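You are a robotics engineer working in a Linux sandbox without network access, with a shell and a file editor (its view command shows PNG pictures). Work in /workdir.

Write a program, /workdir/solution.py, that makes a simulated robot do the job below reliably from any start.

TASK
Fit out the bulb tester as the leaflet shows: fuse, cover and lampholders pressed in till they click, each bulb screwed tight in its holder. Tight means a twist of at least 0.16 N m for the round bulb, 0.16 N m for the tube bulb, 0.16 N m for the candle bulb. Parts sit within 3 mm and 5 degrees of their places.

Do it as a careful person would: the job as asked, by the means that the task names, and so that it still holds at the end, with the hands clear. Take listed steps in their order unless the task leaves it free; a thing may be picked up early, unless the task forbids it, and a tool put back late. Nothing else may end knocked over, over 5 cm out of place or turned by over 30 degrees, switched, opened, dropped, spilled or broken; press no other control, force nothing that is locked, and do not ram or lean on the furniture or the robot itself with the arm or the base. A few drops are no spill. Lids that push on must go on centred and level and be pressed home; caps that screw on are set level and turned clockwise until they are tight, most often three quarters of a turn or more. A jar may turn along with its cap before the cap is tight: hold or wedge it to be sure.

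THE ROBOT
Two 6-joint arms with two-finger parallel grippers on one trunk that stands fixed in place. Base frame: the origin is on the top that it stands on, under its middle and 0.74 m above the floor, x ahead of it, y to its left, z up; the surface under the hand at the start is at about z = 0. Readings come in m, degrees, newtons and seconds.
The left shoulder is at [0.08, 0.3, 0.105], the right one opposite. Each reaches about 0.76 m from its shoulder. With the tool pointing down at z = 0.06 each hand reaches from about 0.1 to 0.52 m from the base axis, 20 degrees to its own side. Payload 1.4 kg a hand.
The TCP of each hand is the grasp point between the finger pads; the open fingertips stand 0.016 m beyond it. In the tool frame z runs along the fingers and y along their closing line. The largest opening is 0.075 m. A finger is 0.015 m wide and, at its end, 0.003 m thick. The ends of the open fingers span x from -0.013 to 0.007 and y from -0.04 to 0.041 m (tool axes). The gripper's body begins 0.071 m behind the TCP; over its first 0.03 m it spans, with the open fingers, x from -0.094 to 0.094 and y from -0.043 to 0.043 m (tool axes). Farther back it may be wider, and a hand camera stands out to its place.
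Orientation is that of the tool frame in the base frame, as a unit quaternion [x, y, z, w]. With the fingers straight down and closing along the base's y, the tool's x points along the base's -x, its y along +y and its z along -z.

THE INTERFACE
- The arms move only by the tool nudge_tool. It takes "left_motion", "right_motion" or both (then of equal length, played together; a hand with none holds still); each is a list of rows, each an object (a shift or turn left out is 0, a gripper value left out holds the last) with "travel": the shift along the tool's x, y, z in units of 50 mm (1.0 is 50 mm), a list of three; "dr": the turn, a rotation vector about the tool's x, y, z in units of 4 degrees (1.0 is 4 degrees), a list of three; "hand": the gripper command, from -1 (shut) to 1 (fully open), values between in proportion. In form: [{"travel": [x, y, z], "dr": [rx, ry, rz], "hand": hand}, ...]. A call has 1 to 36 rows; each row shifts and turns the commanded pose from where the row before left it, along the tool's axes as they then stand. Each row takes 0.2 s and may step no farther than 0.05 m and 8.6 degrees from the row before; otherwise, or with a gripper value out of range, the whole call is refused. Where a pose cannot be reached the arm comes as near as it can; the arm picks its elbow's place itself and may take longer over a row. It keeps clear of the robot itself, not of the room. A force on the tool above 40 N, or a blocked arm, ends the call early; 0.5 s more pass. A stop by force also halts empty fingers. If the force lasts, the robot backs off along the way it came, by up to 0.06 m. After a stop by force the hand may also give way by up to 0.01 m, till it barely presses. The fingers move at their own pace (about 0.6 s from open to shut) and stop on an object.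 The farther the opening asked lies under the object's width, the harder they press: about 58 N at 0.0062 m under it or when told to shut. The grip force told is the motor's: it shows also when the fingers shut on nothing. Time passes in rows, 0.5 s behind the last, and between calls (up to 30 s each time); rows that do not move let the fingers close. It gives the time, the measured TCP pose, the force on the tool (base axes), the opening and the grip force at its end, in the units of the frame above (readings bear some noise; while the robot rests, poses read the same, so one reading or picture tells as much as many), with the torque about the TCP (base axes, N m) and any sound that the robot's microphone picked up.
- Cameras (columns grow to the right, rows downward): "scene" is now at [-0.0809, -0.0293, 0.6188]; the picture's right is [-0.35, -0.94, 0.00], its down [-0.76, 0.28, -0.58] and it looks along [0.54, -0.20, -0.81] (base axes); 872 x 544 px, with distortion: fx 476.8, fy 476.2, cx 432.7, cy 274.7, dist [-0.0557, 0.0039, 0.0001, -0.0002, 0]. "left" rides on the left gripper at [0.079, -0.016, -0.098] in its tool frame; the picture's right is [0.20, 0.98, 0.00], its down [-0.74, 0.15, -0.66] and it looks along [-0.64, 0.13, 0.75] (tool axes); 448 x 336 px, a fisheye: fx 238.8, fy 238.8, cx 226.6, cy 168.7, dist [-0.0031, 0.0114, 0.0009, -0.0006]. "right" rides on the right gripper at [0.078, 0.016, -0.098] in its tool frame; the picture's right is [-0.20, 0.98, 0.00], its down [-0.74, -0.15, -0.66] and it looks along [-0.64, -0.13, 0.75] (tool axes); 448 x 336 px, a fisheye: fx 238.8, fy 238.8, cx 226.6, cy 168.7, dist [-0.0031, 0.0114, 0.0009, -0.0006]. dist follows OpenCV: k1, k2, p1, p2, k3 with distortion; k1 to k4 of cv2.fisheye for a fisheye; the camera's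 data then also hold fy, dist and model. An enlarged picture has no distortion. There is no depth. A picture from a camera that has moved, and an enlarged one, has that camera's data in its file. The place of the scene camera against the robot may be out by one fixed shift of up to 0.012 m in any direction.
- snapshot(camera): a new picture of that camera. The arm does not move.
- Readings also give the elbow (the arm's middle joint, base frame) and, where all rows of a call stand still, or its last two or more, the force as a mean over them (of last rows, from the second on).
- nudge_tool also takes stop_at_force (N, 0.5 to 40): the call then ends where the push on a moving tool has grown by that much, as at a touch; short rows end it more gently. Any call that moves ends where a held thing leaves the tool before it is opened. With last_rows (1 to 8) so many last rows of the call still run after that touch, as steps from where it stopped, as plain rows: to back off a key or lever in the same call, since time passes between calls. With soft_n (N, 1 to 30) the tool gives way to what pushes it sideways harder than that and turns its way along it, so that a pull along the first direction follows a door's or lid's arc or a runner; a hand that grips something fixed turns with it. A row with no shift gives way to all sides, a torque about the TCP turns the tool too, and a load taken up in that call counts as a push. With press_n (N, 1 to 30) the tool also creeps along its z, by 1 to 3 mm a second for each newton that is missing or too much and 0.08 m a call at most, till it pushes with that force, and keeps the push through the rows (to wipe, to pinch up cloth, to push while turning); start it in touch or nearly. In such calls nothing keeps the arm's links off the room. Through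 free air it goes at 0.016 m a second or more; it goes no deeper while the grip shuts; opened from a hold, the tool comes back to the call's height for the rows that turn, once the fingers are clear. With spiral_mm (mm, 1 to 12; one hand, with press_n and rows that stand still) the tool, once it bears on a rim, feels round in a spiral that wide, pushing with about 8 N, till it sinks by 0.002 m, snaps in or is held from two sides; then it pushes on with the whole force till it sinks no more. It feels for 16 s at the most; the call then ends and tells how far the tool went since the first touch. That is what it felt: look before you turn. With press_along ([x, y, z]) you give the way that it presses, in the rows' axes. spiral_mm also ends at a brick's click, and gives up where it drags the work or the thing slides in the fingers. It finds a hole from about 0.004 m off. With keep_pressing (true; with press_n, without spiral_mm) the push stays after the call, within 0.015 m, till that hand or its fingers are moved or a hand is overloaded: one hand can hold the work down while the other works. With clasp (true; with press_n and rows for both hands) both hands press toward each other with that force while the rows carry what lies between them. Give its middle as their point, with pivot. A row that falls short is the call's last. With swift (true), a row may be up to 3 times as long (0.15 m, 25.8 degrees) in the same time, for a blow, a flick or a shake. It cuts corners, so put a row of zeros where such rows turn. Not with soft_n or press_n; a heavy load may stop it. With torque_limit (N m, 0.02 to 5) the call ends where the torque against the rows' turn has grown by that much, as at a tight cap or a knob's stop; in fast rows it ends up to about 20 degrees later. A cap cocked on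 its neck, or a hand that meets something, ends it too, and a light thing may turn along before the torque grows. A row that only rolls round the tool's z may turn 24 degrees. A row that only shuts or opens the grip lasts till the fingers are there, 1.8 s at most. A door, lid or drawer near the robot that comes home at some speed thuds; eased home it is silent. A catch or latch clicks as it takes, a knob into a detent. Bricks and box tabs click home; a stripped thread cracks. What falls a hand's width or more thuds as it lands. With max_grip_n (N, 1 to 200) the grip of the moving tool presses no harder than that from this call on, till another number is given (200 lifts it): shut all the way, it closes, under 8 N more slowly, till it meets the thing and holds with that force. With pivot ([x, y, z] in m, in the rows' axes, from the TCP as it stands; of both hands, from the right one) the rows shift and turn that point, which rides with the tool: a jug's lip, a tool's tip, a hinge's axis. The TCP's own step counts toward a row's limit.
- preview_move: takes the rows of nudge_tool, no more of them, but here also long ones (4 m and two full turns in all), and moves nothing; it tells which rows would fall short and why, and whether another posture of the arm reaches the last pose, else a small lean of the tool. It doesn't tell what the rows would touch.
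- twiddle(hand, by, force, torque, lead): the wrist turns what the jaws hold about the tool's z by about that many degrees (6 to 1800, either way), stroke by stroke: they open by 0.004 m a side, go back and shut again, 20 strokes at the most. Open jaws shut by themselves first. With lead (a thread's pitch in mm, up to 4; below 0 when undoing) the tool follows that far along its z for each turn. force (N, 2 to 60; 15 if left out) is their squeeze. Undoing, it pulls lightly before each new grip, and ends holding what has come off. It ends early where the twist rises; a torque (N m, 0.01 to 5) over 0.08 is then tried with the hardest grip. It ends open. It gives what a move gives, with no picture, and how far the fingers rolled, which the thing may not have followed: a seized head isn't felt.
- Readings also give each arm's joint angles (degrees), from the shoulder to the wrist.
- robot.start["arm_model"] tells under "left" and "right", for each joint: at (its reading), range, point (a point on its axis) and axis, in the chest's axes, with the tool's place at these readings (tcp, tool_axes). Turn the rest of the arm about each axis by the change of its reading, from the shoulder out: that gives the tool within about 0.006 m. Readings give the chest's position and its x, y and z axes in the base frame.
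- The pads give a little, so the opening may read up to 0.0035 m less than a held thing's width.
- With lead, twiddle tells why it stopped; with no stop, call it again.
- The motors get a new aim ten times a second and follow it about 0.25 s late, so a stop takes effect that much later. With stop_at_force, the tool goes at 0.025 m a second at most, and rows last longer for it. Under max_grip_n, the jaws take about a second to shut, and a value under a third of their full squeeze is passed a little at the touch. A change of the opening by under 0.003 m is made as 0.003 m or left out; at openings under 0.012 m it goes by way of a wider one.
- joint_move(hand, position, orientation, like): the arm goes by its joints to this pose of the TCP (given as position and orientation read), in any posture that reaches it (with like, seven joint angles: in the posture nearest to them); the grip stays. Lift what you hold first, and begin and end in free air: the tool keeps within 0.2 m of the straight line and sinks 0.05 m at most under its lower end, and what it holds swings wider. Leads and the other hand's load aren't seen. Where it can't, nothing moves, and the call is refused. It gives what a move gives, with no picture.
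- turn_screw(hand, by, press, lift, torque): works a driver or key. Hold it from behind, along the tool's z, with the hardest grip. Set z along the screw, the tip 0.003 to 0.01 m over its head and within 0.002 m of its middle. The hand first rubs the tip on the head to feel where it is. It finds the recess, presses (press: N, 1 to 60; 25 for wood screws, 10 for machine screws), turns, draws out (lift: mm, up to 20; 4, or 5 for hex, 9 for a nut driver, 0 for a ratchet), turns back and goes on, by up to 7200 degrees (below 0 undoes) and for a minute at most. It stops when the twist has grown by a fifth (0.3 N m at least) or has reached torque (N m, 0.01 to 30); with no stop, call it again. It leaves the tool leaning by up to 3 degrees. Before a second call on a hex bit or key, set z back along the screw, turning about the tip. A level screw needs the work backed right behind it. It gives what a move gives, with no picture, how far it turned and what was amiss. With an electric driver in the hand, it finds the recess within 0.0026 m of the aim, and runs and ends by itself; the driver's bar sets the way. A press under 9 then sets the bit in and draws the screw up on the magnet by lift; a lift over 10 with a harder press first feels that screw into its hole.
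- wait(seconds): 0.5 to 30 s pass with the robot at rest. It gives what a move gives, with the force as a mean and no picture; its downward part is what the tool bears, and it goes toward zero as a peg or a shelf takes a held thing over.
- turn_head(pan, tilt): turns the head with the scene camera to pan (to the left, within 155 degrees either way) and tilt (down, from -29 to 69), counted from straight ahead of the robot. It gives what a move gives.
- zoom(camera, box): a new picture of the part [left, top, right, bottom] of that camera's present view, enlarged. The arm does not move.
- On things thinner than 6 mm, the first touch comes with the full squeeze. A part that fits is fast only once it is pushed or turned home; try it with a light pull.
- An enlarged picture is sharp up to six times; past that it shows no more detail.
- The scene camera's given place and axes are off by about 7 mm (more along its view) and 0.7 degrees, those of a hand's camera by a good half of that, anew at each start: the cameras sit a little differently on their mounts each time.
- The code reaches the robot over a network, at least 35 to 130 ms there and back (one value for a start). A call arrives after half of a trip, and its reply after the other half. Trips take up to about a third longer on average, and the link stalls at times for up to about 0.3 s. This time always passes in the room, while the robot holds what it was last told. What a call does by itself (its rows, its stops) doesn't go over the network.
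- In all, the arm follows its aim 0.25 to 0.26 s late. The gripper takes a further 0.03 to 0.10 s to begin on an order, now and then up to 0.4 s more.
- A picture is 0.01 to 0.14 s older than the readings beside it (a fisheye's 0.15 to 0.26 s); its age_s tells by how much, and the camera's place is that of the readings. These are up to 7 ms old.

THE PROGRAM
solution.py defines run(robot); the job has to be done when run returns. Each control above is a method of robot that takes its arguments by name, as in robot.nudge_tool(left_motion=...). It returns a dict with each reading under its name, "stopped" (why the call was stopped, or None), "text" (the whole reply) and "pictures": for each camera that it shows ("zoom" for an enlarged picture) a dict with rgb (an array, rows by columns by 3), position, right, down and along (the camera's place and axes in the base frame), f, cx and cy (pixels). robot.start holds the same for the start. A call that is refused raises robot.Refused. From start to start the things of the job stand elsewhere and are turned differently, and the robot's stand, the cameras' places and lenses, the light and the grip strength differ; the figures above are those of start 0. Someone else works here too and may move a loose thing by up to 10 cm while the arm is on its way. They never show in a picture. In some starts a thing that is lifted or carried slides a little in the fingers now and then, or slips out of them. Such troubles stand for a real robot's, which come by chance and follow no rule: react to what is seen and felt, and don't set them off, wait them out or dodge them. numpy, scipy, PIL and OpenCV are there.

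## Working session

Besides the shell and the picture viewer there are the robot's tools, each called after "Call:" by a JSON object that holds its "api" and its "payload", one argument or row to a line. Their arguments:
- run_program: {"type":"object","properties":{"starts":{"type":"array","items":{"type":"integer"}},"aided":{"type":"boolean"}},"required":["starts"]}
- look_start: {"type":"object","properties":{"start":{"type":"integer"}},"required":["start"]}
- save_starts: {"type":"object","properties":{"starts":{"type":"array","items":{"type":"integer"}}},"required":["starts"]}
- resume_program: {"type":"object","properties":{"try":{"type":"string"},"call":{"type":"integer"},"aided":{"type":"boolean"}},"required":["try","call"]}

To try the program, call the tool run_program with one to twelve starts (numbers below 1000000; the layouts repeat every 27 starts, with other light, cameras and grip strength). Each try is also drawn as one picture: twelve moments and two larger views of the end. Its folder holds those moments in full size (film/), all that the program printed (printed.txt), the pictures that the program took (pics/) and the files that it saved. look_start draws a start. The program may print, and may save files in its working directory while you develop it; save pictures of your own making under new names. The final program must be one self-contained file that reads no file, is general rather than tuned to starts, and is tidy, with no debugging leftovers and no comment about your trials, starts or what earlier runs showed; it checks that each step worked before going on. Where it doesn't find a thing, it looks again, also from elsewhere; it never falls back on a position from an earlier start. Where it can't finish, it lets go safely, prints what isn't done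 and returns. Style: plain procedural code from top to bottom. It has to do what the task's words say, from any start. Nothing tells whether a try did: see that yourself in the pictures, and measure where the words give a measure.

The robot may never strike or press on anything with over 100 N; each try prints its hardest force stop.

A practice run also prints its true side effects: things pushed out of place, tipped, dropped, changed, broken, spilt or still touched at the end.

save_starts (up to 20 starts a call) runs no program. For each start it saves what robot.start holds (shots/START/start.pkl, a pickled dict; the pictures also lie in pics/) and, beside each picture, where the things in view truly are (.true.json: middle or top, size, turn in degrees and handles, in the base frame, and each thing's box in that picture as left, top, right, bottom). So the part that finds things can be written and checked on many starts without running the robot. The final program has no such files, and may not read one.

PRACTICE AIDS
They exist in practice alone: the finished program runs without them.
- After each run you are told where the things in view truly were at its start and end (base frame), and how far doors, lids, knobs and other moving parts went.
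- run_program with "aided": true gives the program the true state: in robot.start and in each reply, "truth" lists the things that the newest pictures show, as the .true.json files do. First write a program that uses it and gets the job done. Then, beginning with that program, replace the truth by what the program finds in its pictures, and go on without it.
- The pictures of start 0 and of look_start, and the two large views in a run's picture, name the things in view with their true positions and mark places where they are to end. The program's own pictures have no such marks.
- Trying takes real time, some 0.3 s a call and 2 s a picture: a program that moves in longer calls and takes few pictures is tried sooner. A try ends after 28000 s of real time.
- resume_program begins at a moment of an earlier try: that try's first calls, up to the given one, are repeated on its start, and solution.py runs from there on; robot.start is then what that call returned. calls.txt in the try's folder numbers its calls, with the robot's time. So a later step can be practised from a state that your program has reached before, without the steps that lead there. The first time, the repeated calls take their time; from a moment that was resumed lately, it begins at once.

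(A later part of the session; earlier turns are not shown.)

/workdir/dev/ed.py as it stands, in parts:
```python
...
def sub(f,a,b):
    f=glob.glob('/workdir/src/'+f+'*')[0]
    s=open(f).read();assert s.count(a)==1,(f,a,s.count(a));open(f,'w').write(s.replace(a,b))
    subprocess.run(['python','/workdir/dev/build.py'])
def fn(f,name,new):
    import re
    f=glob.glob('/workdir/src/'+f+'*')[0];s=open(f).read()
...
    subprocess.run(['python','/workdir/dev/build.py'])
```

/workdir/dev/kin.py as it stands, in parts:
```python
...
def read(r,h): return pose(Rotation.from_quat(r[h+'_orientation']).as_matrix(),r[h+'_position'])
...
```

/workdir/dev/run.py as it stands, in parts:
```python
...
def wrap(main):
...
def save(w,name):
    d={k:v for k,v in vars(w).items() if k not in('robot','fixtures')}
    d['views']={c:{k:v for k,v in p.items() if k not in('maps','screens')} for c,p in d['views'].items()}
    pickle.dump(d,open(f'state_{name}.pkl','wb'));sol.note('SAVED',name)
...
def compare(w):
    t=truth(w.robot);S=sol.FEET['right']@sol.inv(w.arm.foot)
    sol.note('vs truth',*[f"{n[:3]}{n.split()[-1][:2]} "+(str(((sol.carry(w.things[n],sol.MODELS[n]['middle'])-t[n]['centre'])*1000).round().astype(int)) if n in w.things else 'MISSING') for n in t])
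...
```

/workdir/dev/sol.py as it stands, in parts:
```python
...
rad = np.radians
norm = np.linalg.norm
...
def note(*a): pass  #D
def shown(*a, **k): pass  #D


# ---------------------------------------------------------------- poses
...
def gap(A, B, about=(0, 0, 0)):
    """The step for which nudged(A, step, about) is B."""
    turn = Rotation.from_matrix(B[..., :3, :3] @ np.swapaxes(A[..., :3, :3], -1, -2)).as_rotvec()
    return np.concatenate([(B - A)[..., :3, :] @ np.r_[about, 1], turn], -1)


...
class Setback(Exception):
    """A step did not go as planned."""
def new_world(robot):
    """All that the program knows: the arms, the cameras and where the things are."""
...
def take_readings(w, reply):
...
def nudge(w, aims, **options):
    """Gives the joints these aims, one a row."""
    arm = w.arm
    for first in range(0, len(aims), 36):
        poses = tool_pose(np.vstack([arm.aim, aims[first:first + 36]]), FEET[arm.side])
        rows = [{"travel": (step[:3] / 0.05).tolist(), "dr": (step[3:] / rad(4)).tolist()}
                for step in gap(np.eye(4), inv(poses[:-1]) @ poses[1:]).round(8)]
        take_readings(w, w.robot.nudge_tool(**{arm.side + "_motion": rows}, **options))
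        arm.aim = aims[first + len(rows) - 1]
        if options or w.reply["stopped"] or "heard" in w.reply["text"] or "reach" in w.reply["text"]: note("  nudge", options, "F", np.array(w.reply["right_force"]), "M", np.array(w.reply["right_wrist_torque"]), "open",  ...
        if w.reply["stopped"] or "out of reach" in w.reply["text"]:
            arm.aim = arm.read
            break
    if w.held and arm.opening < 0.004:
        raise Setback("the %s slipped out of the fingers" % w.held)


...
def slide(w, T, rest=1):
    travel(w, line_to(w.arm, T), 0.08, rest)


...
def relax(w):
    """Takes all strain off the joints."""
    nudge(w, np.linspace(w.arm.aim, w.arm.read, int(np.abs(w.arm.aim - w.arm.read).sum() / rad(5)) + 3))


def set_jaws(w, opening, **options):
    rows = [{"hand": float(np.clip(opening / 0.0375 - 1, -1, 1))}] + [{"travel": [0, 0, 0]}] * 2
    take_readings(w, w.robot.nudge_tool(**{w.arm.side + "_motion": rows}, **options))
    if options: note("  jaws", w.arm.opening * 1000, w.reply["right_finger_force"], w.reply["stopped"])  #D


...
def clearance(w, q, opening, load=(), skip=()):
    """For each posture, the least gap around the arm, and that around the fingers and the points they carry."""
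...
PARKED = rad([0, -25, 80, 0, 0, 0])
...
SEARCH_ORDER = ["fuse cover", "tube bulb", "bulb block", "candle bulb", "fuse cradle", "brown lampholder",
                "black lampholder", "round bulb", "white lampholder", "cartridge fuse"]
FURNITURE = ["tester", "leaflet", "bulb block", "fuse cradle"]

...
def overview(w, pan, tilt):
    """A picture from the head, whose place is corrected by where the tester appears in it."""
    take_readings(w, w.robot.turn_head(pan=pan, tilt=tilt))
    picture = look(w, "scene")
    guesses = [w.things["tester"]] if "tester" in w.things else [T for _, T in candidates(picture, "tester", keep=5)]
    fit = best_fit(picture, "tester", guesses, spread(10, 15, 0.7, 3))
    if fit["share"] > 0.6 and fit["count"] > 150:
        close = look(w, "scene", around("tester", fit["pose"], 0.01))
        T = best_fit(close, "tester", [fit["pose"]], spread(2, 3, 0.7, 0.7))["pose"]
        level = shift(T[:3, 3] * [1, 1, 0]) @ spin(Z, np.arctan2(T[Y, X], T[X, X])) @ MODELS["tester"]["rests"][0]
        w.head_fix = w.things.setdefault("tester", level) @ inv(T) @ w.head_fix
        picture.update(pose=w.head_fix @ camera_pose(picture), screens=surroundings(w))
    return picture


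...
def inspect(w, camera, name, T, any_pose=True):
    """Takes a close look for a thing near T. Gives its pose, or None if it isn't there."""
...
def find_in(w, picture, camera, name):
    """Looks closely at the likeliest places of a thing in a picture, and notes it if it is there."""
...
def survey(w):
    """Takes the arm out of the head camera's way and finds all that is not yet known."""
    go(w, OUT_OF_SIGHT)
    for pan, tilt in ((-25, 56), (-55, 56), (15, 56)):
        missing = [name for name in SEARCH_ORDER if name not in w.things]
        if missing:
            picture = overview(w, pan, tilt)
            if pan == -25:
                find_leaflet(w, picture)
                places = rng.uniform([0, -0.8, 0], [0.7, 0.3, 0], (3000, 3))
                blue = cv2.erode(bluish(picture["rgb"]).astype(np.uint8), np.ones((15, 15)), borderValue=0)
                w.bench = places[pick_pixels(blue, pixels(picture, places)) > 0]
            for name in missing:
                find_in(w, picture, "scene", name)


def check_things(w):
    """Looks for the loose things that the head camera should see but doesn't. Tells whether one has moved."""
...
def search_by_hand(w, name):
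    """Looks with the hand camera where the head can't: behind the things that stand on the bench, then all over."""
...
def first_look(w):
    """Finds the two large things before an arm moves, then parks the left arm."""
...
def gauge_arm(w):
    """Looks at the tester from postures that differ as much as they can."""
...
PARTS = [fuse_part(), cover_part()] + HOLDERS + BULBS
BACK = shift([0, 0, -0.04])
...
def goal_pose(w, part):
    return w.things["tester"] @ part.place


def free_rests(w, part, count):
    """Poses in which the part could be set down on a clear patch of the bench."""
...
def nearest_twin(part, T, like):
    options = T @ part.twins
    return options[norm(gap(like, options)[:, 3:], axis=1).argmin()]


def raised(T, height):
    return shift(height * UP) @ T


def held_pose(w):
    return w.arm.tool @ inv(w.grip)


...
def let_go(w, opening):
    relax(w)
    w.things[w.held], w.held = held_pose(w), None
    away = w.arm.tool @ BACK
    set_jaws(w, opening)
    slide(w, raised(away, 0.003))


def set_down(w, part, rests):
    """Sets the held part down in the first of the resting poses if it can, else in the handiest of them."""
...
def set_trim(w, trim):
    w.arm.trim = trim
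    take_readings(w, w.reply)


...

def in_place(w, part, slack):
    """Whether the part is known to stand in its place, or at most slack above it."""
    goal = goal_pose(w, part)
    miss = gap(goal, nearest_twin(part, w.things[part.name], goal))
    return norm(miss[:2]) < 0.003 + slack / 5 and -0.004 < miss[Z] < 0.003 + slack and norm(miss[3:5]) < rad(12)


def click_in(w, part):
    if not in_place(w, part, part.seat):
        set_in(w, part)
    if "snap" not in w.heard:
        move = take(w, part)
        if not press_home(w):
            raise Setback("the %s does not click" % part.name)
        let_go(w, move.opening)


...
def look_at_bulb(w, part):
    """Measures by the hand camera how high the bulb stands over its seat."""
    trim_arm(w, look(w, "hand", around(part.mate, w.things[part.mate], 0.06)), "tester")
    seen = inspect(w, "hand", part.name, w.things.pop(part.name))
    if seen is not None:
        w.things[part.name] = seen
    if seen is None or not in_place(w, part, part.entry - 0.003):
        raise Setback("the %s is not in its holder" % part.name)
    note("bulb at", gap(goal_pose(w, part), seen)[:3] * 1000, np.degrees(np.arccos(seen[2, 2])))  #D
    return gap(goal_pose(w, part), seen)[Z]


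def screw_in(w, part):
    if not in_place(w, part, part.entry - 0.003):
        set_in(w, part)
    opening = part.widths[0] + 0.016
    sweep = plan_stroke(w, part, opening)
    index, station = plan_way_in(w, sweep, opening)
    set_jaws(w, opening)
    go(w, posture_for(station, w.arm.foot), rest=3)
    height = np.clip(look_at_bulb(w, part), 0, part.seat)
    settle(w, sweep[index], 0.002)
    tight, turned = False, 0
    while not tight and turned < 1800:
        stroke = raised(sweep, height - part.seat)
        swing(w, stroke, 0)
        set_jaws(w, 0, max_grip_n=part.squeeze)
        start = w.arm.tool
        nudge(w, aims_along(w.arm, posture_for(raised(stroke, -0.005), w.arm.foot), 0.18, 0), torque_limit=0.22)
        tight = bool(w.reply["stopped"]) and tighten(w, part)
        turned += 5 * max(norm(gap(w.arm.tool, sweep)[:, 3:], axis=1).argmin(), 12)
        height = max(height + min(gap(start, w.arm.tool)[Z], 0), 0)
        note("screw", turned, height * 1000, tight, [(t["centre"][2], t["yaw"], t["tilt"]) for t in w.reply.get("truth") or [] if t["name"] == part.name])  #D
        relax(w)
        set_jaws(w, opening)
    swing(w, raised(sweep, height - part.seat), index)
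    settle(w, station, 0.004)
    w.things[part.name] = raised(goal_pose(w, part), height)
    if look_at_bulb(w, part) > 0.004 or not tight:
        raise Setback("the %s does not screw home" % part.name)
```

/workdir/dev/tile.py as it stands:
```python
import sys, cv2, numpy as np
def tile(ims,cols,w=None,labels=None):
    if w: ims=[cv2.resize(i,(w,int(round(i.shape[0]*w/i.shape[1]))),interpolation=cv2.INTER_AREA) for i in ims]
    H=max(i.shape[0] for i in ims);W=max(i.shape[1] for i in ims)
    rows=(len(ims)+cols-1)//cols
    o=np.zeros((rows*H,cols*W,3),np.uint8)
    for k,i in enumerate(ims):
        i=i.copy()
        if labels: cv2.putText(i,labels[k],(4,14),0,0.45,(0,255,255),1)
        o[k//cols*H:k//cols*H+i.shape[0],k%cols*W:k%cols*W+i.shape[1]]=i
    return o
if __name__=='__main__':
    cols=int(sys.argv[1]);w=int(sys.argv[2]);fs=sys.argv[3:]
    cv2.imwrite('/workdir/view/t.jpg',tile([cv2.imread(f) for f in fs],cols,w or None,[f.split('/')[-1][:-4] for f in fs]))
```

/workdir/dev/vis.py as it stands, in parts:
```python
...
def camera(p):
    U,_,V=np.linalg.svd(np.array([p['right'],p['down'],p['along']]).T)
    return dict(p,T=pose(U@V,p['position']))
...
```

```bash
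cd /workdir && cat dev/run.py dev/build.py dev/ed.py dev/n.sh dev/off.py; ls dev; ls runs; ls shots
```

```text
import sys,os,time,pickle,traceback
os.environ['OMP_NUM_THREADS']='1'
import numpy as np, cv2
import sol
from rec import Rec
np.set_printoptions(precision=2,suppress=True,linewidth=220)
def wrap(main):
    def run(robot):
        R=Rec(robot);f=open('notes.txt','w');t0=time.time();R.t=0
        def note(*a):
            ts=[l[2]['time_s'] for l in R.log[-30:] if 'time_s' in l[2]]
            print(f'[{len(R.log)-1} {ts[-1] if ts else 0:.0f}s r{time.time()-t0:.0f}]',*[f'{x:.3g}' if isinstance(x,(float,np.floating)) else x for x in a],file=f,flush=True)
        os.makedirs('fit',exist_ok=True);cnt=[0]
        def shown(p,label):
            im=p['rgb'][...,::-1].copy()
            cv2.drawContours(im,cv2.findContours(p['masked'],1,1)[0],-1,(255,0,255))
            for u in p.get('drawn',[]):cv2.circle(im,tuple((u*16).astype(int)),10,(0,0,255),-1,16,4)
            cv2.putText(im,label,(4,im.shape[0]-8),0,0.5,(0,255,255),1);cnt[0]+=1
            cv2.imwrite(f'fit/{len(R.log)-1:03d}_{cnt[0]:03d}_{label.split()[0]}.jpg',im,[1,88])
        sol.note=note;sol.shown=shown
        try: main(R)
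        except Exception: note(traceback.format_exc());print(traceback.format_exc()[-700:])
        finally: R.save()
    return run
def save(w,name):
    d={k:v for k,v in vars(w).items() if k not in('robot','fixtures')}
    d['views']={c:{k:v for k,v in p.items() if k not in('maps','screens')} for c,p in d['views'].items()}
    pickle.dump(d,open(f'state_{name}.pkl','wb'));sol.note('SAVED',name)
def restore(robot,path):
    w=sol.SimpleNamespace(**pickle.load(open('/workdir/runs/'+path,'rb')),robot=robot,fixtures=sol.fixtures())
    w.heard='';w.done=getattr(w,'done',[]);sol.take_readings(w,robot.wait(seconds=0.5))
    for a in (w.arm,w.idle):a.aim=a.read if not hasattr(a,'aim') or abs(a.aim-a.read).max()>.1 else a.aim
    return w
def truth(robot):
    t={}
    for l in robot.log:
        for x in l[2].get('truth') or []: t[x['name']]=x
    return t
def compare(w):
    t=truth(w.robot);S=sol.FEET['right']@sol.inv(w.arm.foot)
    sol.note('vs truth',*[f"{n[:3]}{n.split()[-1][:2]} "+(str(((sol.carry(w.things[n],sol.MODELS[n]['middle'])-t[n]['centre'])*1000).round().astype(int)) if n in w.things else 'MISSING') for n in t])
def where(w,part,tag=''):
    g=sol.goal_pose(w,part);T=w.arm.tool@sol.inv(w.grip);d=sol.gap(g,sol.nearest_twin(part,T,g));R=w.things['tester'][:3,:3]
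    sol.note('  AT',tag,d[:3]@R*1000,np.degrees(d[3:]@R),'F',np.array(w.reply['right_force']),[t['centre'] for t in w.reply.get('truth') or [] if t['name']==part.name])
def true(w,part):
    p=sol.look(w,'scene',sol.around(part.name,sol.goal_pose(w,part),.02));sol.shown(p,'true');t=truth(w.robot)[part.name];sol.note('  TRUE',t['centre'],t['tilt'],t['yaw'])
import glob,sys
src=''.join(open(f).read() for f in sorted(glob.glob('/workdir/src/*.py')))
open('/workdir/dev/sol.py','w').write(src)
open('/workdir/dev/final.py','w').write(''.join(l for l in src.splitlines(True) if not l.rstrip().endswith('#D')).rstrip()+'\n')
import subprocess,glob
def sub(f,a,b):
    f=glob.glob('/workdir/src/'+f+'*')[0]
    s=open(f).read();assert s.count(a)==1,(f,a,s.count(a));open(f,'w').write(s.replace(a,b))
    subprocess.run(['python','/workdir/dev/build.py'])
def fn(f,name,new):
    import re
    f=glob.glob('/workdir/src/'+f+'*')[0];s=open(f).read()
    m=re.search(r'^def '+name+r'\(.*?(?=\n\n\n|\Z)',s,re.S|re.M);assert m,name
    open(f,'w').write(s[:m.start()]+new.strip('\n')+s[m.end():] if new else s[:m.start()]+s[m.end()+3:])
    subprocess.run(['python','/workdir/dev/build.py'])
#!/bin/bash
# n.sh [run] : compact notes
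r=${1:-$(ls /workdir/runs | tail -1)}
sed 's/travel \[.*\] miss/miss/; s/  */ /g' /workdir/runs/$r/notes.txt | cut -c1-${2:-420}
import sys,pickle,json,time,os,glob
import sol
from sol import *
from tile import tile
np.set_printoptions(precision=2,suppress=True,linewidth=200)
def load(run):
    run='/workdir/runs/'+run;log,notes=pickle.load(open(run+'/log.pkl','rb'))
    nums=iter(sorted({int(f.split('_')[0]) for f in os.listdir(run+'/pics')}))
    for l in log:
        if l[2]['pictures']:
            n=next(nums)
            for c,p in l[2]['pictures'].items(): p['path']=f'{run}/pics/{n:03d}_{c}.png'
    return log
def pic(l):
    p=dict(list(l[2]['pictures'].values())[0]);p['rgb']=cv2.imread(p['path'])[...,::-1].copy()
    p.update(pose=camera_pose(p),screens=[],masked=np.zeros(p['rgb'].shape[:2],'u1'),gains=white_balance(p['rgb']));return p
def draw(p):
    im=p['rgb'][...,::-1].copy()
    for u in p.get('drawn',[]):cv2.circle(im,tuple((u*16).astype(int)),10,(0,0,255),-1,16,4)
    return im
def show(ims,c,w):cv2.imwrite('/workdir/view/t.jpg',tile(ims,c,w))
__pycache__
build.py
colstats.pkl
dq.npy
ed.py
exp.py
f1.py
f2.py
final.py
fitted.pkl
g1.py
g10.py
g2.pkl
g2.py
g3.pkl
g3.py
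g4.py
g5.py
g6.py
g7.py
g8.py
g9.py
kin.py
n.sh
off.py
p1.py
p1_brow.pkl
p1_cand.pkl
p1_cart.pkl
p1_roun.pkl
p1_tube.pkl
rec.py
run.py
sc10.npy
sheet.py
sol.py
t1.py
t10.py
t11.py
t2.py
t3.py
t4.py
t5.py
t6.py
t7.py
t8.py
t9.py
tg.npy
tg2.npy
tile.py
vis.py
worlds.pkl
002_start1
004_start1
005_start10
006_start10
007_start10
008_start2
008_start8
008_start9
009_start1
009_start12
009_start21
009_start22
009_start3
009_start9
010_start1
010_start2
011_start17
011_start2
012_start2
012_start8
013_start2
013_start8
014_start8
015_start8
016_start8
017_start8
018_start8
019_start8
020_start8
021_start8
022_start8
023_start8
024_start8
025_start8
0
1
10
11
12
13
14
15
17
18
19
2
20
21
22
23
24
25
26
3
4
5
6
7
8
9
```

```bash
cd /workdir && cat > src/h_main.py <<'EOF'


# ---------------------------------------------------------------- the job

def attempt(w, step, *arguments):
    """Does a step and tells whether it worked."""
    try:
        step(w, *arguments)
    except (Setback, w.robot.Refused) as trouble:
        print("Setback:", trouble)
        note("SETBACK", step.__name__, trouble)  #D
        return False
    return True


def put_away(w, part):
    """Leaves the held part in its place if it is there, else on the bench."""
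    relax(w)
    if in_place(w, part, held_pose(w)):
        let_go(w, w.arm.opening + 0.012)
    else:
        attempt(w, slide, raised(w.arm.tool, 0.015))
        set_down(w, part, free_rests(w, part, 40))
        del w.things[part.name]


def back_off(w, part=None):
    """Gets the hand empty and clear after a setback."""
    for _ in range(3):
        if w.held:
            attempt(w, put_away, part)
    w.held = None
    relax(w)
    set_jaws(w, w.arm.opening + 0.012)
    if clearance(w, w.arm.q[None], w.arm.opening).min() < 0.03:
        if not attempt(w, slide, raised(w.arm.tool @ BACK, 0.003)):
            slide(w, raised(w.arm.tool, 0.03))


def get_ready(w):
    first_look(w)
    survey(w)
    if "tester" not in w.things:
        raise Setback("can't find the tester")
    compare(w)  #D
    gauge_arm(w)


def locate(w, part):
    """Looks for a part on the bench, in its place, and at last with the hand camera."""
    survey(w)
    overview(w, *HEAD_VIEWS[0])
    if part.name not in w.things:
        seen = inspect(w, "scene", part.name, raised(goal_pose(w, part), part.seat))
        if seen is None:
            search_by_hand(w, part.name)
        else:
            w.things[part.name] = seen
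    compare(w)  #D
    if part.name not in w.things:
        raise Setback("can't find the " + part.name)


def fit_part(w, part):
    w.heard = ""
    set_trim(w, np.eye(4))
    if part.name not in w.things:
        locate(w, part)
    if part.mate == "tester":
        click_in(w, part)
    else:
        screw_in(w, part)
    w.things[part.name] = goal_pose(w, part)
    w.done.append(part.name)
    note("DONE", part.name)  #D


def persevere(w, tries, step, *arguments):
    for _ in range(tries):
        save(w)  #D
        if attempt(w, step, *arguments):
            return True
        attempt(w, back_off, *arguments)
    return False


def run(robot):
    w = new_world(robot)
    if persevere(w, 3, get_ready):
        for part in PARTS:
            if not persevere(w, 8, fit_part, part):
                break
    attempt(w, go, PARKED)
    left = [part.name for part in PARTS if part.name not in w.done]
    print("Not done: " + ", ".join(left) if left else "The tester is fitted out.")
EOF
cd dev && cat rec.py && python - <<'EOF'
from ed import *
sub('a','def shown(*a, **k): pass  #D','def shown(*a, **k): pass  #D\ndef compare(*a): pass  #D\ndef save(*a): pass  #D')
sub('e','FURNITURE = [','HEAD_VIEWS = [(-25, 56), (-55, 56), (15, 56)]\nFURNITURE = [')
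sub('e','''    for pan, tilt in ((-25, 56), (-55, 56), (15, 56)):
        missing = [name for name in SEARCH_ORDER if name not in w.things]
        if missing:
            picture = overview(w, pan, tilt)
            if pan == -25:''','''    for view in HEAD_VIEWS:
        missing = [name for name in SEARCH_ORDER if name not in w.things]
        if missing:
            picture = overview(w, *view)
            if view == HEAD_VIEWS[0]:''')
sub('e','''            for name in missing:
                find_in(w, picture, "scene", name)
''','''            for name in missing:
                find_in(w, picture, "scene", name)
    if w.head != HEAD_VIEWS[0]:
        overview(w, *HEAD_VIEWS[0])
''')
sub('e','''    take_readings(w, w.robot.turn_head(pan=pan, tilt=tilt))
''','''    w.head = pan, tilt
    take_readings(w, w.robot.turn_head(pan=pan, tilt=tilt))
''')
sub('h','''    overview(w, *HEAD_VIEWS[0])
''','')
sub('d','''        raise Setback("the %s slipped out of the fingers" % w.held)''','''        lost, w.held = w.held, None
        raise Setback("the %s slipped out of the fingers" % lost)''')
fn('g','in_place','''
def in_place(w, part, T):
    """Whether the part in this pose stands in its place, home or not."""
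    goal, slack = goal_pose(w, part), part.seat if part.mate == "tester" else part.entry - 0.003
    miss = gap(goal, nearest_twin(part, T, goal))
    return norm(miss[:2]) < 0.003 + slack / 5 and -0.004 < miss[Z] < 0.003 + slack and norm(miss[3:5]) < rad(12)
''')
sub('g','if not in_place(w, part, part.seat):','if not in_place(w, part, w.things[part.name]):')
sub('g','if seen is None or not in_place(w, part, part.entry - 0.003):','if seen is None or not in_place(w, part, seen):')
sub('g','if not in_place(w, part, part.entry - 0.003):','if not in_place(w, part, w.things[part.name]):')
EOF
python - <<'EOF'
s=open('/workdir/dev/run.py').read()
s=s.replace("sol.note=note;sol.shown=shown","sol.note=note;sol.shown=shown;sol.compare=compare;sol.save=lambda w:save(w,str(len(R.log)-1))")
open('/workdir/dev/run.py','w').write(s)
EOF
cat > /workdir/solution.py <<'EOF'
import sys; sys.path.insert(0,'/workdir/dev')
from run import wrap
import sol
run=wrap(sol.run)
EOF
cp /workdir/solution.py /workdir/dev/full.py; df -h /workdir | tail -1; du -sh /workdir/runs; nproc; free -g
```

```text
import pickle, time, copy, numpy as np
class Rec:
    def __init__(s,robot):
        s.r=robot; s.start=robot.start; s.Refused=robot.Refused; s.log=[]; s.npic=0; s.notes=[]
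        s.log.append(('start',{},s.strip(robot.start),0))
    def strip(s,r):
        o={k:v for k,v in r.items() if k!='pictures'}
        o['pictures']={c:dict({k:v for k,v in p.items() if k!='rgb'},file=f'{len(s.log):03d}_{c}.png') for c,p in r.get('pictures',{}).items()}
        for c,p in r.get('pictures',{}).items(): p['file']=f'{len(s.log):03d}_{c}.png'
        if o['pictures']: s.npic+=1
        return o
    def __getattr__(s,n):
        def f(**k):
            t=time.time()
            try: r=getattr(s.r,n)(**k)
            except s.Refused as e:
                s.log.append((n,k,{'text':'REFUSED '+str(e),'pictures':{}},time.time()-t)); raise
            s.log.append((n,k,s.strip(r),time.time()-t)); return r
        return f
    def save(s): pickle.dump((s.log,s.notes),open('log.pkl','wb'))
/dev/vda        252G  2.2G   80G   3% /
647M	/workdir/runs
2
               total        used        free      shared  buff/cache   available
Mem:               3           0           3           0           0           3
Swap:              0           0           0
```

Call:
{"api": "run_program", "payload": {
  "starts": [2,1,3,22],
  "aided": true
}}

```text
start 2: the program ran to its end; ended at 781 s after 415 calls; force stops 0; side effects: none; picture: runs/026_start2/film.png
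truly, at the start (base frame, m): white lampholder middle [0.296, 0.077, 0.022], turned -129.0 degrees; round bulb middle [0.164, -0.235, 0.019], turned -160.0 degrees; black lampholder middle [0.201, 0.109, 0.022], turned 10.0 degrees; tube bulb middle [0.24, -0.197, 0.014], turned -120.0 degrees; brown lampholder middle [0.108, 0.045, 0.015], turned -94.0 degrees; candle bulb middle [0.457, -0.559, 0.017], turned -74.0 degrees; cartridge fuse middle [0.342, -0.291, 0.005], turned -23.0 degrees; fuse cover middle [0.35, -0.008, 0.014], turned -5.0 degrees; fuse cradle middle [0.495, -0.325, 0.012], turned -45.0 degrees; bulb block middle [0.438, -0.396, 0.012], turned -45.0 degrees; leaflet middle [0.562, 0.085, 0.133], turned -57.0 degrees
truly, at the end (base frame, m): white lampholder middle [0.223, -0.025, 0.051], turned -136.0 degrees; round bulb middle [0.225, -0.027, 0.103], turned 113.0 degrees; black lampholder middle [0.283, -0.085, 0.05], turned 45.0 degrees; tube bulb middle [0.24, -0.197, 0.014], turned -120.0 degrees; brown lampholder middle [0.34, -0.141, 0.051], turned -136.0 degrees; candle bulb middle [0.457, -0.559, 0.017], turned -74.0 degrees; fuse cover middle [0.396, -0.198, 0.05], turned -45.0 degrees
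Setback: the round bulb is not in its holder
Setback: no free way
Setback: the round bulb is not in its holder
Setback: the round bulb is not in its holder
Setback: no free way
Setback: no free way
Setback: the round bulb is not in its holder
Setback: no free way
Not done: round bulb, tube bulb, candle bulb

start 1: the program ran to its end; ended at 982 s after 498 calls; force stops 0; side effects: none; picture: runs/026_start1/film.png
truly, at the start (base frame, m): white lampholder middle [0.17, 0.028, 0.022], turned -130.0 degrees; round bulb middle [0.372, -0.554, 0.019], turned -106.0 degrees; black lampholder middle [0.18, 0.107, 0.022], turned 114.0 degrees; tube bulb middle [0.536, -0.475, 0.052], turned 88.0 degrees; brown lampholder middle [0.189, -0.055, 0.015], turned -93.0 degrees; candle bulb middle [0.332, -0.419, 0.017], turned 106.0 degrees; cartridge fuse middle [0.267, -0.307, 0.005], turned 133.0 degrees; fuse cover middle [0.211, -0.222, 0.014], turned 107.0 degrees; leaflet middle [0.507, 0.065, 0.133], turned -51.0 degrees; bulb block middle [0.492, -0.428, 0.012], turned -43.0 degrees; fuse cradle middle [0.566, -0.396, 0.012], turned -45.0 degrees
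truly, at the end (base frame, m): white lampholder middle [0.294, -0.096, 0.051], turned -135.0 degrees; round bulb middle [0.296, -0.096, 0.105], turned -144.0 degrees; black lampholder middle [0.353, -0.156, 0.05], turned -45.0 degrees; tube bulb middle [0.536, -0.475, 0.052], turned 88.0 degrees; brown lampholder middle [0.411, -0.211, 0.051], turned -135.0 degrees; candle bulb middle [0.332, -0.419, 0.017], turned 106.0 degrees; fuse cover middle [0.467, -0.269, 0.05], turned -45.0 degrees
Setback: the white lampholder is not where it was
Setback: the round bulb is not in its holder
Setback: no free way
Setback: the round bulb is not in its holder
Setback: the round bulb is not in its holder
Setback: the round bulb is not in its holder
Setback: the round bulb is not in its holder
Setback: no free way
Setback: the round bulb is not in its holder
Not done: round bulb, tube bulb, candle bulb

start 3: the program ran to its end; ended at 914 s after 513 calls; force stops 0; side effects: none; picture: runs/026_start3/film.png
truly, at the start (base frame, m): white lampholder middle [0.163, -0.132, 0.022], turned -95.0 degrees; round bulb middle [0.414, -0.422, 0.019], turned -96.0 degrees; black lampholder middle [0.217, 0.153, 0.022], turned -98.0 degrees; tube bulb middle [0.636, -0.525, 0.014], turned 6.0 degrees; brown lampholder middle [0.271, -0.216, 0.015], turned 3.0 degrees; candle bulb middle [0.349, -0.309, 0.017], turned -53.0 degrees; cartridge fuse middle [0.344, -0.186, 0.005], turned 85.0 degrees; fuse cover middle [0.122, -0.011, 0.014], turned 35.0 degrees; bulb block middle [0.509, -0.396, 0.012], turned -45.0 degrees; fuse cradle middle [0.566, -0.325, 0.012], turned -45.0 degrees; leaflet middle [0.547, -0.031, 0.133], turned -43.0 degrees
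truly, at the end (base frame, m): white lampholder middle [0.293, -0.025, 0.05], turned 44.0 degrees; round bulb middle [0.294, -0.024, 0.095], turned -31.0 degrees; black lampholder middle [0.354, -0.085, 0.05], turned -135.0 degrees; tube bulb middle [0.156, -0.062, 0.014], turned 130.0 degrees; brown lampholder middle [0.411, -0.142, 0.05], turned -134.0 degrees; candle bulb middle [0.349, -0.309, 0.017], turned -53.0 degrees; fuse cover middle [0.467, -0.198, 0.05], turned -45.0 degrees
Setback: no free way
Setback: the white lampholder is not where it was
Setback: the tube bulb is not where it was
Setback: can't see how the tube bulb sits in the fingers
Setback: can't see how the tube bulb sits in the fingers
Setback: something is in the hand's way
Setback: something is in the hand's way
Setback: something is in the hand's way
Setback: something is in the hand's way
Setback: something is in the hand's way
Not done: tube bulb, candle bulb

start 22: the program ran to its end; ended at 218 s after 125 calls; force stops 0; side effects: none; picture: runs/026_start22/film.png
truly, at the start (base frame, m): white lampholder middle [0.165, -0.256, 0.022], turned 78.0 degrees; round bulb middle [0.302, -0.502, 0.019], turned -73.0 degrees; black lampholder middle [0.157, -0.164, 0.022], turned 118.0 degrees; tube bulb middle [0.327, -0.368, 0.014], turned -42.0 degrees; brown lampholder middle [0.119, 0.05, 0.015], turned -160.0 degrees; candle bulb middle [0.682, -0.264, 0.017], turned 47.0 degrees; cartridge fuse middle [0.58, -0.425, 0.013], turned -54.0 degrees; fuse cover middle [0.075, -0.089, 0.014], turned 95.0 degrees; fuse cradle middle [0.558, -0.389, 0.012], turned -53.0 degrees; bulb block middle [0.509, -0.467, 0.012], turned -45.0 degrees; leaflet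 middle [0.54, 0.069, 0.133], turned -55.0 degrees
truly, at the end (base frame, m): white lampholder middle [0.165, -0.256, 0.022], turned 78.0 degrees; round bulb middle [0.302, -0.502, 0.019], turned -73.0 degrees; black lampholder middle [0.157, -0.164, 0.022], turned 118.0 degrees; tube bulb middle [0.327, -0.368, 0.014], turned -42.0 degrees; brown lampholder middle [0.119, 0.05, 0.015], turned -160.0 degrees; candle bulb middle [0.682, -0.264, 0.017], turned 47.0 degrees; cartridge fuse middle [0.58, -0.425, 0.013], turned -54.0 degrees; fuse cover middle [0.075, -0.089, 0.014], turned 95.0 degrees
Setback: the cartridge fuse is not where it was
Setback: no way to grip the cartridge fuse
Setback: no way to grip the cartridge fuse
Setback: no way to grip the cartridge fuse
Setback: no way to grip the cartridge fuse
Setback: no way to grip the cartridge fuse
Setback: no way to grip the cartridge fuse
Setback: no way to grip the cartridge fuse
Not done: cartridge fuse, fuse cover, white lampholder, black lampholder, brown lampholder, round bulb, tube bulb, candle bulb
```

```bash
cd /workdir; cat > dev/m.sh <<'EOF'
#!/bin/bash
/workdir/dev/n.sh $1 ${2:-200} | grep -v "path\|miss\|jaws\|lower\|nudge"
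EOF
chmod +x dev/m.sh; dev/m.sh 026_start2 | grep -v "^ \[" | tail -n +28 | head -130
```

```text
[74 112s r139] SAVED 74
[74 112s r139] plan cartridge fuse stop 1 cost 1.95 1.56 0.395 tilts [0.33 0. ] [ 1. -1.]
[79 121s r146] inspect hand cartridge fuse 0.876 0.972 209
[79 121s r146] hand sees cartridge fuse [ 0.02 -0.25 -0.01] [-0.06 0.46 -0.24]
[84 129s r151] held 1 105 [ 0.89 -0.27 -0.81] [-2.11 0.38 0.58]
[87 135s r157] trim 0.931 189 [-0.9 0.29 -0.32] [ 0.01 0.02 -0.09]
[88 135s r158] held 0.973 181 [ 0.25 0.35 -0.34] [4.79 0.09 0.13]
[97 150s r170] press 12 63.1
[98 153s r172] press 20 snap 63.4
[98 153s r172] set in cartridge fuse [-0.93 0.14 2.1 ]
[101 157s r175] DONE cartridge fuse
[101 157s r175] SAVED 101
[101 157s r175] plan fuse cover stop 1 cost 0.432 0.227 0.205 tilts [0.25 0. ] [ 1. -1.]
[105 162s r181] inspect hand fuse cover 0.833 1 96
[105 162s r181] hand sees fuse cover [-0.02 1.13 -0.14] [0.87 0.43 0.07]
[110 170s r187] held 0.963 52 [-0.71 -0.26 0.13] [ 0.54 -0.86 -0.17]
[113 178s r196] trim 0.837 82 [-0.79 -0.41 -0.19] [ 0.02 0.06 -0.02]
[114 178s r198] held 0.964 106 [2.76 0.46 1.44] [-0.28 -2.35 -0.17]
[116 180s r201] trim 0.92 92 [0.57 0.75 0.46] [ 0.21 -0.01 0.11]
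[117 180s r202] held 0.898 97 [ 0.17 0.13 -0.1 ] [-0.03 -0.26 0.09]
[128 198s r222] press 12 63.1
[129 200s r226] press 20 snap 61.8
[129 200s r226] set in fuse cover [-1.42 2.06 1.83]
[132 205s r230] DONE fuse cover
[132 205s r230] SAVED 132
[132 205s r230] plan white lampholder stop 1 cost 0.485 0.0225 0.462 tilts [15.01 15. ] [-1. -1.]
[136 212s r238] inspect hand white lampholder 0.948 0.966 227
[136 212s r238] hand sees white lampholder [-0.57 0.61 0.33] [ 0.03 -0.09 0.05]
[143 224s r246] held 0.986 138 [-0.27 -0.31 -0.48] [ 0.04 -0.05 0. ]
[146 230s r254] trim 0.962 100 [-0.56 0.25 -0.45] [-0.11 0.07 0.06]
[147 230s r255] held 0.971 200 [-0.05 0.16 0.05] [-0.46 0.04 -0.3 ]
[155 244s r270] press 12 62.7
[156 246s r273] press 20 61.5
[157 249s r277] press 28 snap 57.8
[157 249s r277] set in white lampholder [-1.22 0.71 0.7 ]
[160 254s r280] DONE white lampholder
[160 254s r280] SAVED 160
[160 254s r281] plan black lampholder stop 1 cost 0.481 0.253 0.229 tilts [0.21 0. ] [-1. -1.]
[165 261s r287] inspect hand black lampholder 0.628 0.991 229
[165 261s r287] hand sees black lampholder [-1.04 0.93 -0.04] [0.04 0.14 0.11]
[172 273s r294] held 0.898 114 [ 0.27 -0.34 -0.7 ] [ 0.02 -0.04 -0.02]
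[175 279s r302] trim 0.897 78 [ 1.01 -0.91 -0.58] [ 0.15 0.01 -0.19]
[176 279s r304] held 0.952 200 [ 0.18 -0.06 0.85] [-0.28 0.35 -6.38]
[186 296s r320] press 12 66.3
[187 299s r323] press 20 65.1
[188 302s r327] press 28 snap 61.4
[188 302s r327] set in black lampholder [ 0.85 -0.7 0.28]
[191 306s r330] DONE black lampholder
[191 306s r330] SAVED 191
[191 306s r331] plan brown lampholder stop 22 cost 5.75 0.517 0.369 tilts [19.19 18.6 ] [-1. -1.]
[196 314s r339] inspect hand brown lampholder 0.896 0.978 224
[196 314s r339] hand sees brown lampholder [-1.08 -0.32 0.3 ] [-1. -0.37 -0.03]
[201 323s r345] held 0.967 118 [-0.13 -0.3 -0.22] [ 0.4 -0.2 1.02]
[209 341s r361] plan brown lampholder stop 1 cost 3.37 1.12 2.25 tilts [35.6 58. ] [ 1. -1.]
[213 351s r369] inspect hand brown lampholder 0.7 0.913 210
[213 351s r369] hand sees brown lampholder [ 1.38 -2.17 -0.44] [-0.96 0.05 3.24]
[218 360s r375] held 0.982 111 [ 1.48 -0.37 -0.28] [-1.55 -2.68 -0.96]
[221 366s r381] trim 0.878 108 [ 0.1 -0.18 -0.39] [ 0.04 -0.06 0.02]
[222 366s r382] held 0.91 121 [-0.34 0.15 1.5 ] [0.32 1.84 0.13]
[229 379s r393] press 12 69.3
[229 379s r393] set in brown lampholder [0.91 1.36 5.55]
[232 384s r397] plan brown lampholder stop 1 cost 0.299 0.0647 0.234 tilts [0.31 0. ] [-1. -1.]
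[236 390s r402] inspect hand brown lampholder 0.09 0.912 206
[236 390s r402] hand sees brown lampholder [ 0.14 -1.93 0.45] [-1.89 1.81 -0.45]
[242 401s r410] press 12 66.3
[243 404s r414] press 20 65
[244 407s r418] press 28 snap 62.2
[247 412s r422] DONE brown lampholder
[247 412s r422] SAVED 247
[247 412s r422] plan round bulb stop 1 cost 1.08 0.212 0.87 tilts [28.34 50. ] [ 1. -1.]
[251 418s r428] inspect hand round bulb 0.95 0.896 199
[251 418s r428] hand sees round bulb [-1.15 0.37 -0.08] [-0.18 0.24 0.22]
[258 430s r436] held 0.822 152 [ 0.31 -0.37 0.72] [-0.33 0.37 -0.98]
[261 439s r443] trim 0.899 143 [-0.49 0.09 -0.92] [0.31 0.05 0.14]
[262 439s r444] held 0.93 185 [-0.29 0.09 0.15] [-3.75 -0.6 -3.26]
[271 453s r455] set in round bulb [0.81 0.89 8.56]
[274 458s r457] stroke 240 0
[274 458s r457] way in 0 3 17.5
[277 466s r463] trim 0.881 89 [ 0.05 -1.01 1.23] [-0.02 0.19 -0.06]
[278 466s r464] inspect hand round bulb 0.312 1 64
[278 466s r464] SETBACK fit_part the round bulb is not in its holder
[280 469s r466] SAVED 280
[286 481s r483] inspect scene round bulb 0.611 0.14 29
[287 481s r488] inspect scene round bulb 0.633 0.135 28
[288 481s r492] inspect scene round bulb 0.569 0.39 41
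[292 496s r502] inspect scene round bulb 0.562 0.164 35
[293 496s r507] inspect scene round bulb 0.561 0.317 33
[294 496s r514] inspect scene round bulb 0.343 0.425 34
[295 496s r520] inspect scene round bulb 0.288 0.41 34
[299 515s r530] inspect scene round bulb 0.552 0.148 32
[300 515s r535] inspect scene round bulb 0.551 0.139 30
[301 515s r540] inspect scene round bulb 0.497 0.121 27
[305 528s r546] inspect scene round bulb 0.221 0.959 162
[305 528s r546] vs truth whila [-2 4 -1] roubu [ 0 4 -4] blala [-2 4 -1] tubbu [-2 4 0] brola [-2 3 -2] canbu [-1 3 0] carfu [-2 4 -1] fusco [-2 4 -1] fuscr [-1 3 -1] bulbl [-1 4 0] leale [ 2 3 -1]
[305 528s r546] stroke 240 0
[305 528s r546] way in 0 3 17.5
[306 532s r550] SETBACK fit_part no free way
[308 538s r553] SAVED 308
[308 538s r553] stroke 240 0
[308 538s r553] way in 0 3 17.5
[312 554s r565] trim 0.782 61 [ 0.37 -1.29 0.04] [-0.11 -0.05 -0.04]
[313 554s r566] inspect hand round bulb 0.351 1 64
[313 554s r566] SETBACK fit_part the round bulb is not in its holder
[315 557s r567] SAVED 315
[321 570s r585] inspect scene round bulb 0.626 0.145 29
[322 570s r590] inspect scene round bulb 0.666 0.136 28
[323 570s r595] inspect scene round bulb 0.611 0.288 34
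[327 584s r605] inspect scene round bulb 0.553 0.178 13
[328 584s r609] inspect scene round bulb 0.525 0.21 41
[329 584s r614] inspect scene round bulb 0.292 0.412 35
[330 584s r620] inspect scene round bulb 0.404 0.178 19
[334 600s r630] inspect scene round bulb 0.552 0.148 32
[335 600s r634] inspect scene round bulb 0.551 0.144 31
[336 600s r640] inspect scene round bulb 0.5 0.129 29
[340 613s r647] inspect scene round bulb 0.215 0.959 165
[340 613s r647] vs truth whila [-2 4 -1] roubu [ 0 4 -5] blala [-2 4 -1] tubbu [-2 4 0] brola [-2 3 -2] canbu [-1 3 0] carfu [-2 4 -1] fusco [-2 4 -1] fuscr [-1 3 -1] bulbl [-1 4 0] leale [ 2 3 -1]
[340 613s r647] stroke 240 0
[340 613s r647] way in 0 3 17.5
[344 630s r659] trim 0.899 71 [ 0.4 -1.37 0.04] [-0.13 -0.15 0.02]
[345 630s r659] inspect hand round bulb 0.354 0.984 63
[345 630s r659] SETBACK fit_part the round bulb is not in its holder
[347 633s r661] SAVED 347
[353 646s r679] inspect scene round bulb 0.624 0.14 28
[354 646s r684] inspect scene round bulb 0.676 0.147 28
[355 646s r688] inspect scene round bulb 0.614 0.138 28
[359 661s r697] inspect scene round bulb 0.449 0.311 41
[360 661s r701] inspect scene round bulb 0.35 0.415 34
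[361 661s r707] inspect scene round bulb 0.284 0.42 34
[362 661s r712] inspect scene round bulb 0.313 0.41 34
[366 676s r721] inspect scene round bulb 0.553 0.139 30
```

```bash
cd /workdir && for s in 2 1 3 22; do tail -1 runs/026_start$s/notes.txt | cut -c1-30; ls -l --time-style=full-iso runs/026_start$s/log.pkl | cut -c30-80;  ls -l --time-style=full-iso runs/026_start$s/state_0.pkl | cut -c30-80; done; ls runs/026_start2/fit | grep "^27[78]\|^31[23]\|^305\|^286"; python dev/tile.py 3 1500 runs/026_start2/fit/277* $(ls runs/026_start2/fit/278* | tail -1) $(ls runs/026_start2/fit/305* | tail -1) $(ls runs/026_start2/fit/286* | tail -1) $(ls runs/026_start2/fit/284* | tail -1)
```

```text
[415 781s r830] travel [ -0.16
821 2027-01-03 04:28:08.572738734 +0000 runs/026_st
238 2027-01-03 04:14:20.020775943 +0000 runs/026_st
[498 982s r1055] travel [  0.7
089 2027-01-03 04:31:53.756728621 +0000 runs/026_st
245 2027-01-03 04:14:20.192775936 +0000 runs/026_st
[513 914s r803] travel [  1.79
637 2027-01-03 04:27:42.588739901 +0000 runs/026_st
246 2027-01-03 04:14:20.216029980 +0000 runs/026_st
[125 218s r239] travel [ -0.02
20 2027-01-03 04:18:17.654471669 +0000 runs/026_sta
241 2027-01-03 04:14:20.060775941 +0000 runs/026_st
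277_086_trim.jpg
278_087_round.jpg
286_091_round.jpg
286_092_round.jpg
286_093_round.jpg
286_094_round.jpg
286_095_round.jpg
305_147_round.jpg
312_148_trim.jpg
313_149_round.jpg
```

View /workdir/view/t.jpg

```text
read_image /workdir/view/t.jpg failed: ret.returncode=1, ret.stderr=b'convert: the picture is 4500x3000 pixels; each side may be at most 4096\n'
```

```bash
cd /workdir && cat dev/tile.py; python dev/tile.py 3 500 runs/026_start2/fit/277* $(ls runs/026_start2/fit/278* | tail -1) $(ls runs/026_start2/fit/305* | tail -1) $(ls runs/026_start2/fit/286* | tail -1) $(ls runs/026_start2/fit/284* | tail -1)
```

```text
import sys, cv2, numpy as np
def tile(ims,cols,w=None,labels=None):
    if w: ims=[cv2.resize(i,(w,int(round(i.shape[0]*w/i.shape[1]))),interpolation=cv2.INTER_AREA) for i in ims]
    H=max(i.shape[0] for i in ims);W=max(i.shape[1] for i in ims)
    rows=(len(ims)+cols-1)//cols
    o=np.zeros((rows*H,cols*W,3),np.uint8)
    for k,i in enumerate(ims):
        i=i.copy()
        if labels: cv2.putText(i,labels[k],(4,14),0,0.45,(0,255,255),1)
        o[k//cols*H:k//cols*H+i.shape[0],k%cols*W:k%cols*W+i.shape[1]]=i
    return o
if __name__=='__main__':
    cols=int(sys.argv[1]);w=int(sys.argv[2]);fs=sys.argv[3:]
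    cv2.imwrite('/workdir/view/t.jpg',tile([cv2.imread(f) for f in fs],cols,w or None,[f.split('/')[-1][:-4] for f in fs]))
```

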